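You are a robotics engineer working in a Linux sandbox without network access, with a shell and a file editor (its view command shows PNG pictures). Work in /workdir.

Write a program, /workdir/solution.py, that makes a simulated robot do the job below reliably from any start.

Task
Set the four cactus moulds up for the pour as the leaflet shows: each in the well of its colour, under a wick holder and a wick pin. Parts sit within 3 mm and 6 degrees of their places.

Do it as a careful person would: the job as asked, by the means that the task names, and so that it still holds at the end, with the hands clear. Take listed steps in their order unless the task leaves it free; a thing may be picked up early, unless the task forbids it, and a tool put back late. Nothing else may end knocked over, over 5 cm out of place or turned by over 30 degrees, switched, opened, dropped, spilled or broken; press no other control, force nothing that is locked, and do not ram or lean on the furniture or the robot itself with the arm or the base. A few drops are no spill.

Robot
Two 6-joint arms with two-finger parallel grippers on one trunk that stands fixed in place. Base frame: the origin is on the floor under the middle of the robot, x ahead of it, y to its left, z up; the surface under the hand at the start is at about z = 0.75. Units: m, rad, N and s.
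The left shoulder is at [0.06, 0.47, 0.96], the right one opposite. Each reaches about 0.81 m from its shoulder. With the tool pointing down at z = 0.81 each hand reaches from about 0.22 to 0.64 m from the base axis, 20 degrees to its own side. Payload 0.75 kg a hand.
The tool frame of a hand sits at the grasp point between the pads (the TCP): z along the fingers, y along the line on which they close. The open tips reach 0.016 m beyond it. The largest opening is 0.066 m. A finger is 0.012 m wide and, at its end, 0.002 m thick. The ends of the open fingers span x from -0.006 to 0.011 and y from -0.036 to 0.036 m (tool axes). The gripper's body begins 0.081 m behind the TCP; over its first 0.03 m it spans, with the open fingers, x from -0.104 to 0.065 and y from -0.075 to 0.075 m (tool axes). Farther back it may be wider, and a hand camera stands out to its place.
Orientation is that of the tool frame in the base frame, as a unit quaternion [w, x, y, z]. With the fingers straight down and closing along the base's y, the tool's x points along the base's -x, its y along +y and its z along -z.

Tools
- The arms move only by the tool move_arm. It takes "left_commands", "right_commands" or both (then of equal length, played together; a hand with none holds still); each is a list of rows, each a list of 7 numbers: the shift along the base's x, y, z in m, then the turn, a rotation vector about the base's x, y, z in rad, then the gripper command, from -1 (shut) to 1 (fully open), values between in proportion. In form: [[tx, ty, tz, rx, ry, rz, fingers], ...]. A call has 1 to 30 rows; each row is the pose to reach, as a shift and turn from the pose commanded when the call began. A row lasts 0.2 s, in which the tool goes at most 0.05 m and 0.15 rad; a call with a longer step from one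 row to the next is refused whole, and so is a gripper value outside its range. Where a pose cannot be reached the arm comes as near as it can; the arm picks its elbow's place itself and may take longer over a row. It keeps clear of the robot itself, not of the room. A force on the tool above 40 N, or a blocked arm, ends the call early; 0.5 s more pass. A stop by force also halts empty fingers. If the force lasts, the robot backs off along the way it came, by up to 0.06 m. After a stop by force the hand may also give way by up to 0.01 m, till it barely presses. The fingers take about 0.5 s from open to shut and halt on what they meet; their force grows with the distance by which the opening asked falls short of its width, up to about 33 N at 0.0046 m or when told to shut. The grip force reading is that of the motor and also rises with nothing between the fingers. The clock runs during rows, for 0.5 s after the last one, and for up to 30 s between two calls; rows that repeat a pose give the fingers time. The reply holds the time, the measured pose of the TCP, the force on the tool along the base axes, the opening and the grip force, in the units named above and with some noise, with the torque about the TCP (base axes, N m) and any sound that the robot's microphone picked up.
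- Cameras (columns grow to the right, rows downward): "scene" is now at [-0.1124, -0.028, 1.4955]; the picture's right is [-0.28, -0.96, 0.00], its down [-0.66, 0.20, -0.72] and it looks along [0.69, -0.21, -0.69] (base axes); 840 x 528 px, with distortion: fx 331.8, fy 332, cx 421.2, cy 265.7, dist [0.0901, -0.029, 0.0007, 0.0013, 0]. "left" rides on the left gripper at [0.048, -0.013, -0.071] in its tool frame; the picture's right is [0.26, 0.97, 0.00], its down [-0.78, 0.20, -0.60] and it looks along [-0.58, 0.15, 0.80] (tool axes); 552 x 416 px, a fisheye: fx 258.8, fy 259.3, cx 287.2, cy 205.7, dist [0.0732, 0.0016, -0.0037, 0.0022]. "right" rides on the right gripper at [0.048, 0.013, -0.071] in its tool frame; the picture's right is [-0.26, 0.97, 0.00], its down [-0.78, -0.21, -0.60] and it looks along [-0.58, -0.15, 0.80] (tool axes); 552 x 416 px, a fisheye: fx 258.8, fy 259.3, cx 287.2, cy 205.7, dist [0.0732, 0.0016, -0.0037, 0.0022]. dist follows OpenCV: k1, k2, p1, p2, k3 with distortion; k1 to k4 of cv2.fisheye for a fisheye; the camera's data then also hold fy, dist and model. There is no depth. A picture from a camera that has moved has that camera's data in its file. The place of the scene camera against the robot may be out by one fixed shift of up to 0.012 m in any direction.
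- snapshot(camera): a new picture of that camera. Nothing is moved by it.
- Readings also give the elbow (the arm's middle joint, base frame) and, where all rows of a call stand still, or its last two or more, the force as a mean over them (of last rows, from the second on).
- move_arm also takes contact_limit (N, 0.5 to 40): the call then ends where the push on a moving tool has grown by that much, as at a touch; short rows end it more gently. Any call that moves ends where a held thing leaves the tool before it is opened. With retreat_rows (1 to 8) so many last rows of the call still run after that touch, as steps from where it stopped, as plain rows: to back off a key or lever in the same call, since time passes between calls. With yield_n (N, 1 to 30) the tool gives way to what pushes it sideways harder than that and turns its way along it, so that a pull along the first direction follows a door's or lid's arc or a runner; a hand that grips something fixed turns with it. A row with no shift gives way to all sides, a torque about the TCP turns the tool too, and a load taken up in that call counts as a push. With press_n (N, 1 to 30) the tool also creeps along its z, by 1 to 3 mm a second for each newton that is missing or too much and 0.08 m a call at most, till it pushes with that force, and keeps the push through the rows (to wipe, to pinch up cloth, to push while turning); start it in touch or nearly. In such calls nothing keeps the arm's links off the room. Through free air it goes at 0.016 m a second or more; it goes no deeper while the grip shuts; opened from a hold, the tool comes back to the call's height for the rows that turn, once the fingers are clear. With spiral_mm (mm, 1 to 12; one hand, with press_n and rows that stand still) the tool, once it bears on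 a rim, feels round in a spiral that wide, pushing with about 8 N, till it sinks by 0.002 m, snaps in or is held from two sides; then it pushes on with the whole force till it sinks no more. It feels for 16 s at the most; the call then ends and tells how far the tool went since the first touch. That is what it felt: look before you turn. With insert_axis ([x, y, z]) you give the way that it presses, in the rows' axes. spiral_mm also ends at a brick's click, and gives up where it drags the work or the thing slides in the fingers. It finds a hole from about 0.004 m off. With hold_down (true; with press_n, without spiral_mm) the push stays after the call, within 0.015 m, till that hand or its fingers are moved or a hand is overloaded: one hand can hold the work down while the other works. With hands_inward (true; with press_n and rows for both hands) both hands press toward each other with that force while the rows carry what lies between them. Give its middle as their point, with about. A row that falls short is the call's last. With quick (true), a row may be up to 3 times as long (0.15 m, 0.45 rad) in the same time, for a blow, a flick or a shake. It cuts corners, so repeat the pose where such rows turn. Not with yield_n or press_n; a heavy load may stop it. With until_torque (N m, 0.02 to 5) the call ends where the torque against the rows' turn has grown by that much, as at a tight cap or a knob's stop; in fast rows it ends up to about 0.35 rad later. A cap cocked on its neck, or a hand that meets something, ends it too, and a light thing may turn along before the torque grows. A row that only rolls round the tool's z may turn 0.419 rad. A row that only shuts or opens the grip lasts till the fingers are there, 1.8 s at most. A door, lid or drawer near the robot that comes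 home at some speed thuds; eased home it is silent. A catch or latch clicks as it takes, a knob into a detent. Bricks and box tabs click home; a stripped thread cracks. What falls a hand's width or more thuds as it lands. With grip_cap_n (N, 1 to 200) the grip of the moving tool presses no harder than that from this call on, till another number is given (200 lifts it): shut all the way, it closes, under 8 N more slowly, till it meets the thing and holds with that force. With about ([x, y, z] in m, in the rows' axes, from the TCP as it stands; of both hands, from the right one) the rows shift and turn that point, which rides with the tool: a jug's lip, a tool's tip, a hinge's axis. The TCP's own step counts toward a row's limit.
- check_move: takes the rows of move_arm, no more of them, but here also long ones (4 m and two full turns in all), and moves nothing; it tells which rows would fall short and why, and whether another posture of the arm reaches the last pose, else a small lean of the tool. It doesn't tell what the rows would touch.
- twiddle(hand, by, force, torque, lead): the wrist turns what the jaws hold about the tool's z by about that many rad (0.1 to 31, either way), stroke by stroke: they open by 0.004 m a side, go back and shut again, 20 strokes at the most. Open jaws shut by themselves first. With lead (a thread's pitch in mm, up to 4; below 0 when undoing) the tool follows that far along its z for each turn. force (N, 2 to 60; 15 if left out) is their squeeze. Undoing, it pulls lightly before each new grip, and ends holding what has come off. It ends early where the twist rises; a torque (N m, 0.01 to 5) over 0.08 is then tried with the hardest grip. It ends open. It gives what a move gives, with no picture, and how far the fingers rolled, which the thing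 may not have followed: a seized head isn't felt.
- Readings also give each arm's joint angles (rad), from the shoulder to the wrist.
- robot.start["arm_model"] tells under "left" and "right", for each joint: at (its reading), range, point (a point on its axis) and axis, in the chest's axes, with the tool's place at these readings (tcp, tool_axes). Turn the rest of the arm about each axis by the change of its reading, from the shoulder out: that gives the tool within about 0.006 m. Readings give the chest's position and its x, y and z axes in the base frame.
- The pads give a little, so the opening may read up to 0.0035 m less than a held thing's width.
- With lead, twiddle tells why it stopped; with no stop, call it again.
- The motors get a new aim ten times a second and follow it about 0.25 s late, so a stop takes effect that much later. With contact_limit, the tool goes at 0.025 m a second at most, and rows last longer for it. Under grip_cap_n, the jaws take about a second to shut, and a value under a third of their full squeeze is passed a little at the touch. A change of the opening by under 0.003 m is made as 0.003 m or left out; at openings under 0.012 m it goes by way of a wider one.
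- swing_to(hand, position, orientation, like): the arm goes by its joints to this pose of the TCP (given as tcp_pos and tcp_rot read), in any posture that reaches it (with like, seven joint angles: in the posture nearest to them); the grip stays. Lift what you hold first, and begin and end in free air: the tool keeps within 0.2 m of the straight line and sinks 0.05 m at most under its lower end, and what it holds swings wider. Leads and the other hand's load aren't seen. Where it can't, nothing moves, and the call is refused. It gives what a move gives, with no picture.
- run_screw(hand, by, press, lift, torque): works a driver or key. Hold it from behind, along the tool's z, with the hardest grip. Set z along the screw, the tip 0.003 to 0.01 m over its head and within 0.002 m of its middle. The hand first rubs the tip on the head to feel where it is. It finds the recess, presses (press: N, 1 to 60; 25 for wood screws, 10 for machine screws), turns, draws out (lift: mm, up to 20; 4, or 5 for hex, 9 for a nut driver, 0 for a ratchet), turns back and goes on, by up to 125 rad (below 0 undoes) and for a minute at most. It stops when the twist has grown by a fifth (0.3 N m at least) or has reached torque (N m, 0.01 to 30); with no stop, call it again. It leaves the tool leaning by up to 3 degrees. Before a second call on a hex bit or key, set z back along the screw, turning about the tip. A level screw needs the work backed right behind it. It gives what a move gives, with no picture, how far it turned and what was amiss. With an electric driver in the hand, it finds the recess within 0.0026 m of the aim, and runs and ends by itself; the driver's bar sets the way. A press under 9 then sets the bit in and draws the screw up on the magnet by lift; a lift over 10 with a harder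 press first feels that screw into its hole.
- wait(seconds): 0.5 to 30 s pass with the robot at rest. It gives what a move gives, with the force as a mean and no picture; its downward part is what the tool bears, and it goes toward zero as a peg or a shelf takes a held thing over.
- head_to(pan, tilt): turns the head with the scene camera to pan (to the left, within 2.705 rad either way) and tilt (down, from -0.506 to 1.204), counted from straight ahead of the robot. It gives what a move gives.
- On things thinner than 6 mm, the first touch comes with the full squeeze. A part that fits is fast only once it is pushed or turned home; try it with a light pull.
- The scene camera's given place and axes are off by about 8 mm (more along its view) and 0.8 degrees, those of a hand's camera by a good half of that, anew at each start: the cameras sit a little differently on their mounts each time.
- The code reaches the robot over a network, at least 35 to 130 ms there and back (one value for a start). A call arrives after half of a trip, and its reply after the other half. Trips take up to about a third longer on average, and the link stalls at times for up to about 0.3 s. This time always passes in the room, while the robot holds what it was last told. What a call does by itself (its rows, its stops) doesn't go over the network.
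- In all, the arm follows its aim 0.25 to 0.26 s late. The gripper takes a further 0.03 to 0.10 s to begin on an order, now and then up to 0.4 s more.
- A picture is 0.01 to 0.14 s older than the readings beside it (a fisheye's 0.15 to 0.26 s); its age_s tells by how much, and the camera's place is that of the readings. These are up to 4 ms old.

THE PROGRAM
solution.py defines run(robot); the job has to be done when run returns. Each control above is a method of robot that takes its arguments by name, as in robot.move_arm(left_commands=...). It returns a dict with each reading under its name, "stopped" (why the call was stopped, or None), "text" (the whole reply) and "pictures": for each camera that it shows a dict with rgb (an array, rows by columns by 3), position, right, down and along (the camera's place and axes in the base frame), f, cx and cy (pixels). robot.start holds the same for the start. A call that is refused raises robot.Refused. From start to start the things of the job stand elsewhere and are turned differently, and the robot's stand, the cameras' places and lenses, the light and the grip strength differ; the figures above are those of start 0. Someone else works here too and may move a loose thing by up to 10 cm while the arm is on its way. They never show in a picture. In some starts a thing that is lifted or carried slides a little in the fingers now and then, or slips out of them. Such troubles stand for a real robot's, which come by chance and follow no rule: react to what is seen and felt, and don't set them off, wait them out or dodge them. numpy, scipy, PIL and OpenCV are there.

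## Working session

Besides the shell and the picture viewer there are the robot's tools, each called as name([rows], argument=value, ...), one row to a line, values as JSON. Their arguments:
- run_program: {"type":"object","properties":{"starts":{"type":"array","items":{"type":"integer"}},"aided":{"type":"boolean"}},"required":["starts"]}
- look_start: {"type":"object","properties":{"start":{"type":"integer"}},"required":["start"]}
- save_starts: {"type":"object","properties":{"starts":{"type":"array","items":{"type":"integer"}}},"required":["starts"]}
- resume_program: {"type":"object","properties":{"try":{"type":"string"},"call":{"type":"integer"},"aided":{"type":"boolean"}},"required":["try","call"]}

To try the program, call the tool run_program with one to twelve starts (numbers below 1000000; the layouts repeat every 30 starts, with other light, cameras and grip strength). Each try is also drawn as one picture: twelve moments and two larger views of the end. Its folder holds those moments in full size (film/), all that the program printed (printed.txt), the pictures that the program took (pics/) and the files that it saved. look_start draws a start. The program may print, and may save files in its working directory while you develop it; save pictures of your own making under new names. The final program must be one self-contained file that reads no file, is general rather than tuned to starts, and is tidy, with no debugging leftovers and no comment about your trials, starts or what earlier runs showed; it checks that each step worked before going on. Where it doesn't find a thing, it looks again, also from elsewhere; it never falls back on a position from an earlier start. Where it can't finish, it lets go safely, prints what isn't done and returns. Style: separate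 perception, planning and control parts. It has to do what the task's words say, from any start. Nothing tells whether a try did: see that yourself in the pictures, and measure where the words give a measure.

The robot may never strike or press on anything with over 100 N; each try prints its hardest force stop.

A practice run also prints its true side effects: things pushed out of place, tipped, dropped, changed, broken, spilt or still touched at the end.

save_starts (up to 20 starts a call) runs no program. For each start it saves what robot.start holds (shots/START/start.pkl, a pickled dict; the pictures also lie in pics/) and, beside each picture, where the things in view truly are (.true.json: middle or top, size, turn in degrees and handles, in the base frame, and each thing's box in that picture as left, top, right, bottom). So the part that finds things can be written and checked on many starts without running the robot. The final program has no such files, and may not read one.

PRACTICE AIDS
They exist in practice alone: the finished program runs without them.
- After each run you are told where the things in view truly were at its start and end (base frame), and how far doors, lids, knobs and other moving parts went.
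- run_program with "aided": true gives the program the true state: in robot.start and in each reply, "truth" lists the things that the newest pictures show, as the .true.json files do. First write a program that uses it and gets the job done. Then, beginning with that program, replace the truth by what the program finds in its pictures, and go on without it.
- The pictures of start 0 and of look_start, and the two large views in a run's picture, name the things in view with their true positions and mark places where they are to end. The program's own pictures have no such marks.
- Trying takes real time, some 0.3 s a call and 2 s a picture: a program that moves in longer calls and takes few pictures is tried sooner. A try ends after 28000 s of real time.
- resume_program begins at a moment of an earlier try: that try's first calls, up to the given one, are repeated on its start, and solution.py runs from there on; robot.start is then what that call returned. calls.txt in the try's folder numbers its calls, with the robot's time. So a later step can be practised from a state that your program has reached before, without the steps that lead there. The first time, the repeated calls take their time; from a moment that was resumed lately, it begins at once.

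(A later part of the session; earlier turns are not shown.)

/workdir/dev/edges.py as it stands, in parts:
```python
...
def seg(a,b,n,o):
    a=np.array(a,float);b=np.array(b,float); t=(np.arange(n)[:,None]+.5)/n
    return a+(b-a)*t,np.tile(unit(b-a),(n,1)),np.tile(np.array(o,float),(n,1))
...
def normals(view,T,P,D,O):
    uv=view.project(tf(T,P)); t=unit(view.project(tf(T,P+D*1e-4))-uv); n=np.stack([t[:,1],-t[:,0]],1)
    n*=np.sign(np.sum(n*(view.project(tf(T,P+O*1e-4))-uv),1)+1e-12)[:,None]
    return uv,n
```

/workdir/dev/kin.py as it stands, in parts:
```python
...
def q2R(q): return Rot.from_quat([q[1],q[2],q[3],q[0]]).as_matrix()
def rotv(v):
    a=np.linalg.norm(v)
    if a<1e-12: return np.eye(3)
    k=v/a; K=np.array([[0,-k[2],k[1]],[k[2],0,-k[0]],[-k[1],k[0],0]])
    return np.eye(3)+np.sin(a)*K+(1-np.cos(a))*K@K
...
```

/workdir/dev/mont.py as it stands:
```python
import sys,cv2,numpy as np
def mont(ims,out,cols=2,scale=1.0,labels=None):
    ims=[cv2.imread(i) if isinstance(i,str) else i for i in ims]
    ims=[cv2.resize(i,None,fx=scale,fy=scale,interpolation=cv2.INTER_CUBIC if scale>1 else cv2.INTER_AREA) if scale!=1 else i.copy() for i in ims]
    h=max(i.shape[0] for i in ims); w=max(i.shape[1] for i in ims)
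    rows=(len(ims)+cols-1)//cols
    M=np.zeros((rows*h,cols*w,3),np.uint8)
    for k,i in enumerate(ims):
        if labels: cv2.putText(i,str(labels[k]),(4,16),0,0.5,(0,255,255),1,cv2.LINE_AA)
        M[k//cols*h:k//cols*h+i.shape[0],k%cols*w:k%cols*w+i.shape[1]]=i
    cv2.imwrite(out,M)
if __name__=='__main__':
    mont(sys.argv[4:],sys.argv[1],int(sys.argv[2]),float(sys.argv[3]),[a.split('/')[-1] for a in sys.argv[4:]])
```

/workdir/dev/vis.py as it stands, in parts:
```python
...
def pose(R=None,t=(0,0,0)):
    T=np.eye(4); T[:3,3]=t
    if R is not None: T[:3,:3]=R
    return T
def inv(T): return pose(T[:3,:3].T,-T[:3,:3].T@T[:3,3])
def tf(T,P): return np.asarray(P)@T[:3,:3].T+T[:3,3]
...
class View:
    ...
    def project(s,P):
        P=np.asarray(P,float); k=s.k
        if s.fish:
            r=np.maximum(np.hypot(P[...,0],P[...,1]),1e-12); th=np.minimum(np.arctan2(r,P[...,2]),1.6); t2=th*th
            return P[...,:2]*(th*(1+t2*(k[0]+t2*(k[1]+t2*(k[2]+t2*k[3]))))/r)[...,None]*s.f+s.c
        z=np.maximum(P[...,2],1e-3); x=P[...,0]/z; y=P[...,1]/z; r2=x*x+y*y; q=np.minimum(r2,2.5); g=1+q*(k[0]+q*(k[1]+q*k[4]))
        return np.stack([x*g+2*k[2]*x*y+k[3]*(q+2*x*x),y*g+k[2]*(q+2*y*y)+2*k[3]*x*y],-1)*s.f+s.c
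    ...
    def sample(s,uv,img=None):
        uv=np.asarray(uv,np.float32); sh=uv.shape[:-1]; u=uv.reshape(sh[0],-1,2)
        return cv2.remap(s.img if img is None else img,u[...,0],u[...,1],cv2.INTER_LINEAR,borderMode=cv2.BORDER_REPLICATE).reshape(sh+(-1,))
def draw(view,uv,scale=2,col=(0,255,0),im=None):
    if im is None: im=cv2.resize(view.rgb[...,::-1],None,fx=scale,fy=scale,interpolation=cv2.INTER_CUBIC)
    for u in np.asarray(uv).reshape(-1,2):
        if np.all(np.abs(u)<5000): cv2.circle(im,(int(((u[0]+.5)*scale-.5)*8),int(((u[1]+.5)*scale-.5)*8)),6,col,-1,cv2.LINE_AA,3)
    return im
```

View /workdir/v/a.png

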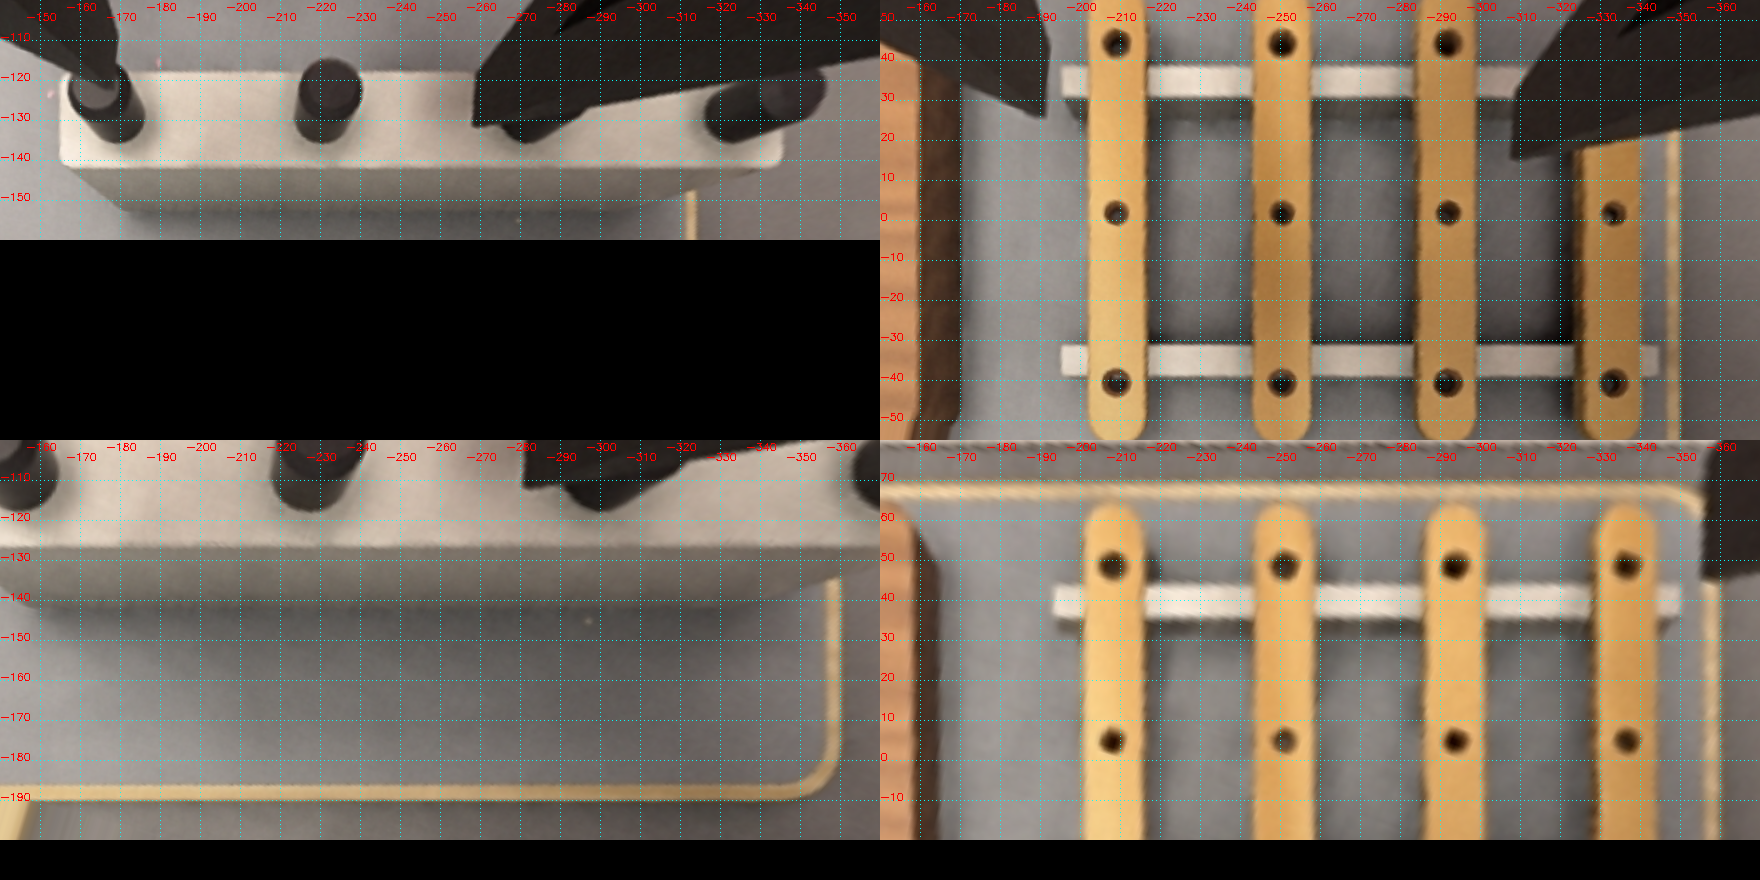

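```bash
cd /workdir; cat > dev/fing0.py <<'EOF'
import sys; sys.path.insert(0,'dev')
from edges import *
from kin import q2R
import pickle
from mont import mont
from scipy.optimize import least_squares
D=[]
for s in (0,3,1):
    L=pickle.load(open(f'runs/006_start{s}/log.pkl','rb')); last=None
    for e in L:
        if 'pic' in e and e['tag'].startswith('grip'):
            h=e['cam']; v=View(e['pic']); Tt=pose(q2R(last[h+'_tcp_rot']),last[h+'_tcp_pos'])
            D.append((s,h,last[h+'_gripper_width'],v,inv(Tt)@v.T,e['tag']))
        elif 'left_tcp_pos' in e: last=e
for d in D[:14]: print(d[0],d[1],d[5],d[2],np.round(d[4][:3,3]*1e3,2),np.round(d[4][:3,2],4),np.round(d[4][:3,0],4))
NOM={}
for h in('left','right'):
    Ts=[d[4] for d in D if d[1]==h]; NOM[h]=pose(Rot.from_matrix([T[:3,:3] for T in Ts]).mean().as_matrix(),np.mean([T[:3,3] for T in Ts],0)); print(h,np.round(NOM[h],4))
pickle.dump((D,NOM),open('dev/fing.pkl','wb'))
ims=[]
for k in (1,3,8,10):
    s,h,w,v,T,_=D[k]; v.rgb=np.clip((v.rgb/255.)**0.6*255,0,255).astype(np.uint8)
    P=[]
    for sg in(-1,1):
        for a,b in [((6,0,16),(-6,0,16)),((-6,0,16),(-12,0,-50)),((6,0,16),(14,0,-50)),((6,2,16),(14,20,-25))]:
            t=np.linspace(0,1,20)[:,None]; p=(np.array(a)*(1-t)+np.array(b)*t)*1e-3; p[:,1]=sg*(p[:,1]+w/2); P.append(p)
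    ims.append(draw(v,v.project(tf(inv(NOM[h]),np.vstack(P))),1.6)[150:])
mont(ims,'v/a.png',2)
EOF
python3 dev/fing0.py
```

```text
0 right grip0.5 0.0499 [ 47.58  13.03 -70.38] [-0.5762 -0.1544  0.8026] [-0.2568  0.9665  0.0016]
0 right grip0 0.0329 [ 47.68  12.93 -70.28] [-0.5765 -0.154   0.8024] [-2.569e-01  9.664e-01  8.000e-04]
0 right grip-0.3 0.0229 [ 47.78  12.83 -70.28] [-0.5767 -0.1536  0.8024] [-2.570e-01  9.664e-01  3.000e-04]
0 right grip-0.58 0.0139 [ 47.78  12.97 -70.25] [-0.5768 -0.1549  0.802 ] [-0.257   0.9664  0.0017]
0 right grip-0.8 0.0059 [ 47.64  12.87 -70.35] [-0.5753 -0.1547  0.8032] [-0.2572  0.9664  0.0019]
0 right grip-1 0.0 [ 47.64  12.87 -70.35] [-0.5754 -0.1545  0.8032] [-0.2573  0.9663  0.0015]
0 right grip1 0.066 [ 47.47  12.69 -70.2 ] [-0.5769 -0.1514  0.8026] [-2.538e-01  9.672e-01  1.000e-04]
0 left grip0.5 0.0499 [ 48.33 -12.48 -70.76] [-0.5771  0.1519  0.8024] [0.2565 0.9666 0.0014]
0 left grip0 0.0329 [ 48.23 -12.22 -70.73] [-0.577   0.1527  0.8023] [0.2574 0.9663 0.0012]
0 left grip-0.3 0.0229 [ 48.28 -12.03 -70.62] [-0.5776  0.1528  0.8019] [2.565e-01 9.665e-01 6.000e-04]
0 left grip-0.58 0.0139 [ 48.73 -12.46 -70.9 ] [-0.577   0.1525  0.8024] [2.562e-01 9.666e-01 6.000e-04]
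0 left grip-0.8 0.0059 [ 48.46 -12.56 -70.9 ] [-0.5769  0.1538  0.8022] [ 2.576e-01  9.663e-01 -1.000e-04]
0 left grip-1 0.0 [ 48.2  -12.18 -70.76] [-0.5766  0.1526  0.8026] [0.2576 0.9662 0.0013]
0 left grip1 0.066 [ 48.56 -12.16 -70.99] [-0.576   0.1534  0.8029] [2.578e-01 9.662e-01 3.000e-04]
left [[ 2.563e-01 -7.756e-01 -5.768e-01  4.830e-02]
 [ 9.666e-01  2.058e-01  1.528e-01 -1.240e-02]
 [ 1.000e-04 -5.967e-01  8.025e-01 -7.080e-02]
 [ 0.000e+00  0.000e+00  0.000e+00  1.000e+00]]
right [[-2.559e-01 -7.762e-01 -5.762e-01  4.770e-02]
 [ 9.667e-01 -2.054e-01 -1.526e-01  1.290e-02]
 [ 1.000e-04 -5.961e-01  8.029e-01 -7.040e-02]
 [ 0.000e+00  0.000e+00  0.000e+00  1.000e+00]]
```

View /workdir/v/a.png

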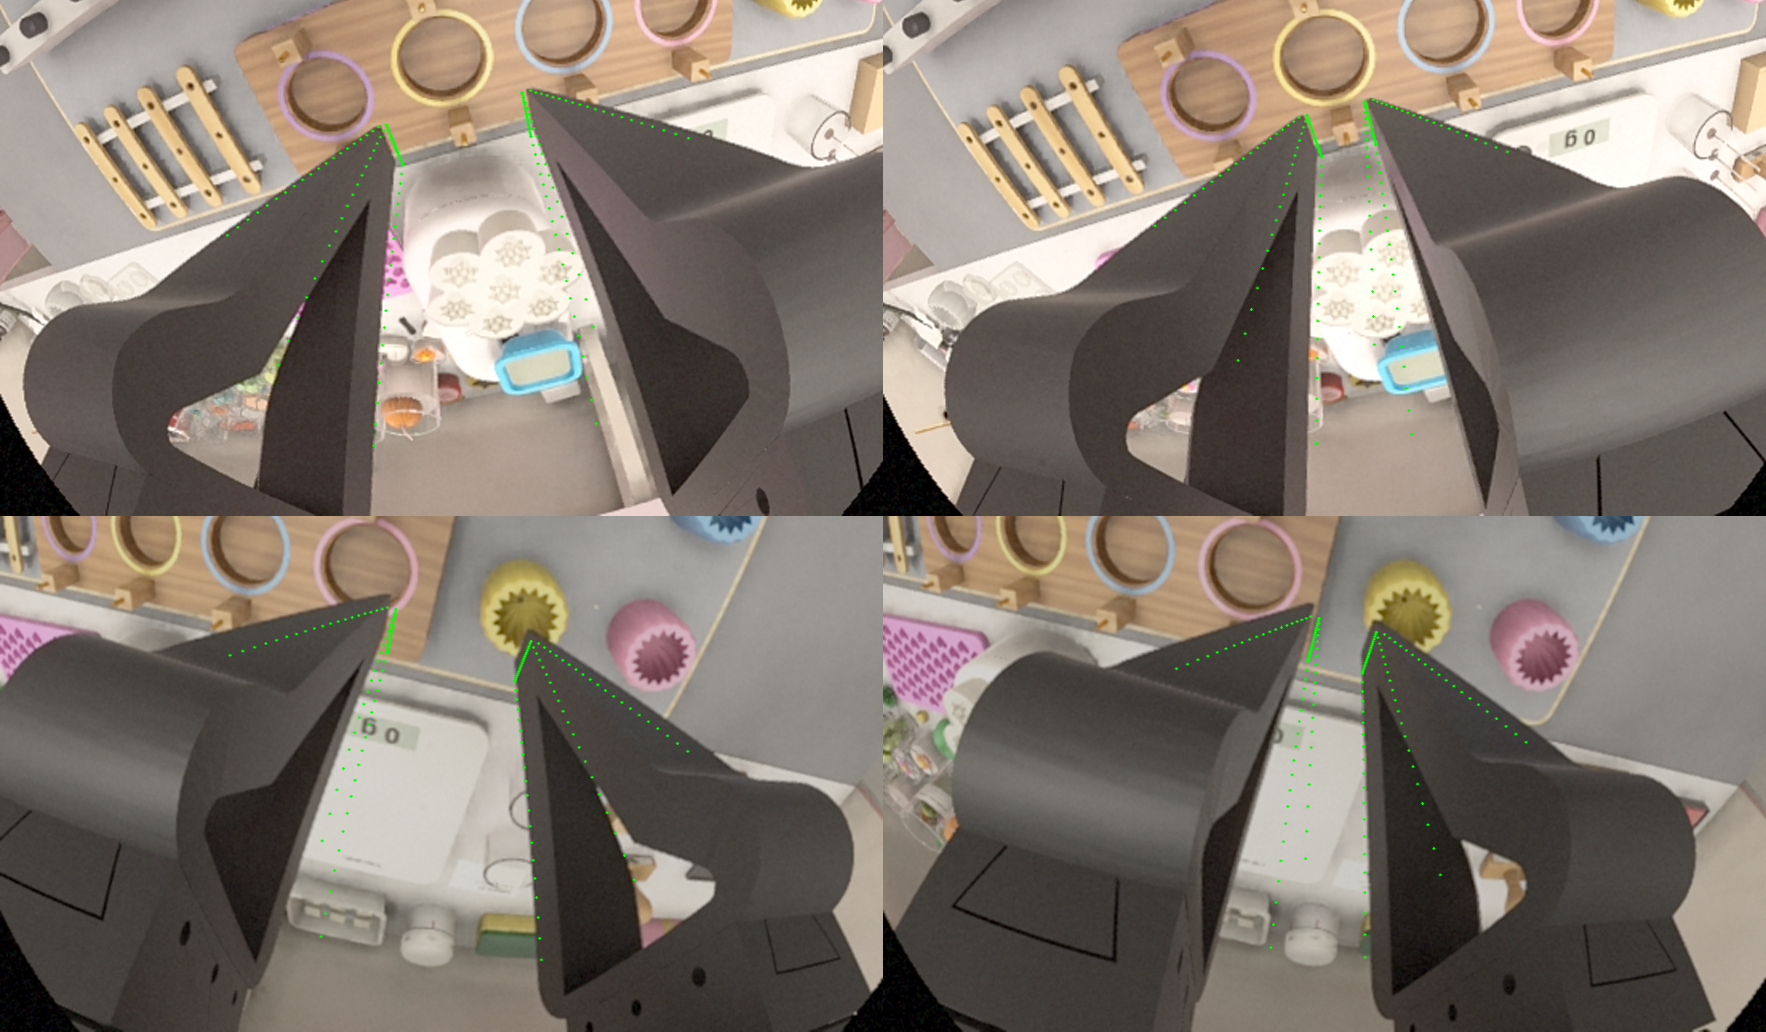

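```bash
cd /workdir; cat > dev/fing1.py <<'EOF'
import sys; sys.path.insert(0,'dev')
from edges import *
from kin import q2R
import pickle
from mont import mont
from scipy.optimize import least_squares
D,NOM=pickle.load(open('dev/fing.pkl','rb'))
D=[d for d in D if d[2]>0.01]
for s in range(30):
    st=pickle.load(open(f'shots/{s}/start.pkl','rb'))
    for h in('left','right'): D.append((s,h,0.066,View(st['pictures'][h]),None,'start'))
keys=sorted({(d[0],d[1]) for d in D})
# lines (mm): x,y at the tip, x,y at z=-25; y counted outward from the pad
par=dict(tz=16,nx=6,fx=-6,ty=2,ty0=0,o_x=14,o_y=20,f_x=-10,f_y=0.5,n_x=12,n_y=0.5,fy0=0,ny0=0,ox0=6,tzf=16)
names=[k for k in par if k not in('tz','ty0','nx')]
def lines(p,w,eye):
    out=[]
    for sg in(-1,1):
        Ls=[('out',(p['ox0'],p['ty'],p['tz']),(p['o_x'],p['o_y'],-25),.08,.7,12,(1,1,0))]
        if sg*eye[1]<w/2-0.003:
            Ls+=[('tip',(p['nx'],p['ty0'],p['tz']),(p['fx'],p['ty0'],p['tzf']),.2,.8,5,(0,0,1)),('far',(p['fx'],p['fy0'],p['tzf']),(p['f_x'],p['f_y'],-25),.1,1.3,14,(-1,-1,0))]
        elif sg*eye[1]>w/2+0.004: Ls+=[('near',(p['nx'],p['ny0'],p['tz']),(p['n_x'],p['n_y'],-25),.1,.7,8,(0,-1,0))]
        for nm,a,b,t0,t1,n,o in Ls:
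            a=np.array(a)*1e-3;b=np.array(b)*1e-3; P,Dd,O=seg(a+(b-a)*t0,a+(b-a)*t1,n,o); P[:,1]+=w/2
            out.append((P*[1,sg,1],Dd*[1,sg,1],O*[1,sg,1],[nm+str(sg)]*n))
    return [np.concatenate(a) for a in zip(*out)]
def dsearch(view,uv,n,half,step=0.5):
    o=np.arange(-half-3,half+3.01,step); prof=view.sample(uv[:,None]+o[None,:,None]*n[:,None]).max(2)
    g=(prof[:,2:]-prof[:,:-2])[:,4:-4]; inner=prof[:,:-10]; o=o[5:-5]
    sc=np.minimum(g,25)*(inner<75)+g*0.01
    i=np.argmax(sc[:,1:-1],1)+1; r=np.arange(len(i)); a,b,c=g[r,i-1],g[r,i],g[r,i+1]
    return o[i]+step*0.5*np.clip((a-c)/np.minimum(a-2*b+c,-1e-6),-1,1),(b>8)&(inner[r,i]<75)
off={k:np.zeros(6) for k in keys}
def cam(d,o): return NOM[d[1]]@pose(rotv(o[:3]),o[3:])
for it,half in enumerate((22,14,8,4,2,2)):
    M=[]
    for d in D:
        T=cam(d,off[d[:2]]); P,Dd,O,g=lines(par,d[2],T[:3,3]); uv,n=normals(d[3],inv(T),P,Dd,O); o,ok=dsearch(d[3],uv,n,half); M.append((ok,uv+o[:,None]*n,n,T[:3,3],g))
    def rd(i,p,o):
        d=D[i]; ok,e,n,eye,g=M[i]; return np.sum((d[3].project(tf(inv(cam(d,o)),lines(p,d[2],eye)[0][ok]))-e[ok])*n[ok],1)
    for k in keys:
        idx=[i for i,d in enumerate(D) if d[:2]==k]
        off[k]=least_squares(lambda o:np.concatenate([rd(i,par,o) for i in idx]+[o[:3]/0.005*.3,o[3:]/0.003*.3]),off[k],loss='cauchy',f_scale=half/4,x_scale=1e-3).x
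    if it>0:
        kk=[k for k in keys if k[0] in(0,1,3)]; idx=[i for i,d in enumerate(D) if d[:2] in kk]
        def res(x):
            p=dict(par); p.update(zip(names,x)); oo={k:x[len(names)+6*j:][:6]*1e-3 for j,k in enumerate(kk)}
            return np.concatenate([rd(i,p,oo[D[i][:2]]) for i in idx]+[np.r_[o[:3]/0.005,o[3:]/0.003]*.3 for o in oo.values()]+[(x[:len(names)]-[par[n] for n in names])*.05])
        sol=least_squares(res,np.r_[[par[n] for n in names],np.concatenate([off[k]*1e3 for k in kk])],loss='cauchy',f_scale=half/4,max_nfev=10); par.update(zip(names,sol.x))
        for j,k in enumerate(kk): off[k]=sol.x[len(names)+6*j:][:6]*1e-3
        print(half,{k:round(float(v),2) for k,v in par.items()},np.median(np.abs(sol.fun)))
r=np.concatenate([rd(i,par,off[D[i][:2]]) for i in idx]); gg=np.concatenate([np.char.add(M[i][4][M[i][0]],D[i][1][0]) for i in idx])
print({str(g):(round(float(np.median(r[gg==g])),2),round(float(np.median(np.abs(r[gg==g]))),2)) for g in sorted(set(gg))})
for h in('left','right'):
    A=np.array([np.r_[NOM[h][:3,:3]@off[k][:3]*57.3,NOM[h][:3,:3]@off[k][3:]*1e3] for k in keys if k[1]==h]); print(h,np.round(A.mean(0),2),np.round(A.std(0),2),np.round(np.abs(A).max(0),1))
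pickle.dump((par,{k:NOM[k[1]]@pose(rotv(o[:3]),o[3:]) for k,o in off.items()}),open('dev/fing1.pkl','wb'))
EOF
time python3 dev/fing1.py | tail -5
```

```text
2 {'tz': 16.0, 'nx': 6.0, 'fx': -1.21, 'ty': 1.98, 'ty0': 0.0, 'o_x': 16.5, 'o_y': 19.95, 'f_x': -16.31, 'f_y': 4.11, 'n_x': 18.24, 'n_y': 4.52, 'fy0': -0.1, 'ny0': -0.18, 'ox0': 8.39, 'tzf': 16.08} 0.13044071364180265
2 {'tz': 16.0, 'nx': 6.0, 'fx': -1.19, 'ty': 1.98, 'ty0': 0.0, 'o_x': 16.52, 'o_y': 19.94, 'f_x': -16.29, 'f_y': 4.11, 'n_x': 18.22, 'n_y': 4.51, 'fy0': -0.1, 'ny0': -0.17, 'ox0': 8.41, 'tzf': 16.08} 0.12898830254768112
{'far-1l': (0.01, 0.15), 'far-1r': (0.02, 0.12), 'far1l': (0.02, 0.11), 'far1r': (-0.04, 0.1), 'near-1l': (-0.67, 0.79), 'near1r': (0.1, 0.29), 'out-1l': (-0.03, 0.12), 'out-1r': (0.05, 0.14), 'out1l': (0.05, 0.13), 'out1r': (-0.04, 0.14), 'tip-1l': (-0.02, 0.14), 'tip-1r': (0.03, 0.14), 'tip1l': (-0.02, 0.11), 'tip1r': (-0.04, 0.12)}
left [-0.25  0.05 -0.09 -0.84 -1.52  1.7 ] [0.29 0.29 0.29 3.34 2.14 6.68] [ 0.9  0.6  0.7  9.5  5.1 31.8]
right [-0.74  0.   -2.   -0.16 -2.99  1.59] [ 2.27  0.44  5.35  4.2  10.05  6.66] [ 8.8  1.8 21.2  8.2 38.  22.6]
real	0m22.381s
user	0m24.487s
sys	0m0.299s
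```

```bash
cd /workdir; cat >> dev/fing1.py <<'EOF'
G=[]
for i,d in enumerate(D):
    if d[5]=='start':
        k=d[:2]; r=rd(i,par,off[k]); good=(np.abs(r)<0.6).sum()
        if good>48: G.append(np.r_[NOM[k[1]][:3,:3]@off[k][:3]*57.3,NOM[k[1]][:3,:3]@off[k][3:]*1e3,k[1]=='left'])
G=np.array(G); print(len(G)); 
for m in (0,1): print(m,np.round(G[G[:,6]==m].mean(0),2),np.round(G[G[:,6]==m].std(0),2),np.round(np.abs(G[G[:,6]==m]).max(0),1),(G[:,6]==m).sum())
EOF
time python3 dev/fing1.py | tail -3
```

```text
53
0 [-0.01  0.06 -0.24 -0.12  0.13  0.45  0.  ] [0.33 0.28 0.64 3.51 3.1  4.12 0.  ] [0.9 0.6 2.2 7.9 6.5 9.5 0. ] 26
1 [-0.27  0.03 -0.1  -0.63 -1.57  0.63  1.  ] [0.29 0.29 0.3  3.42 2.19 3.77 0.  ] [ 0.9  0.6  0.7  9.5  5.1 10.2  1. ] 27
real	0m20.965s
user	0m23.432s
sys	0m0.217s
```

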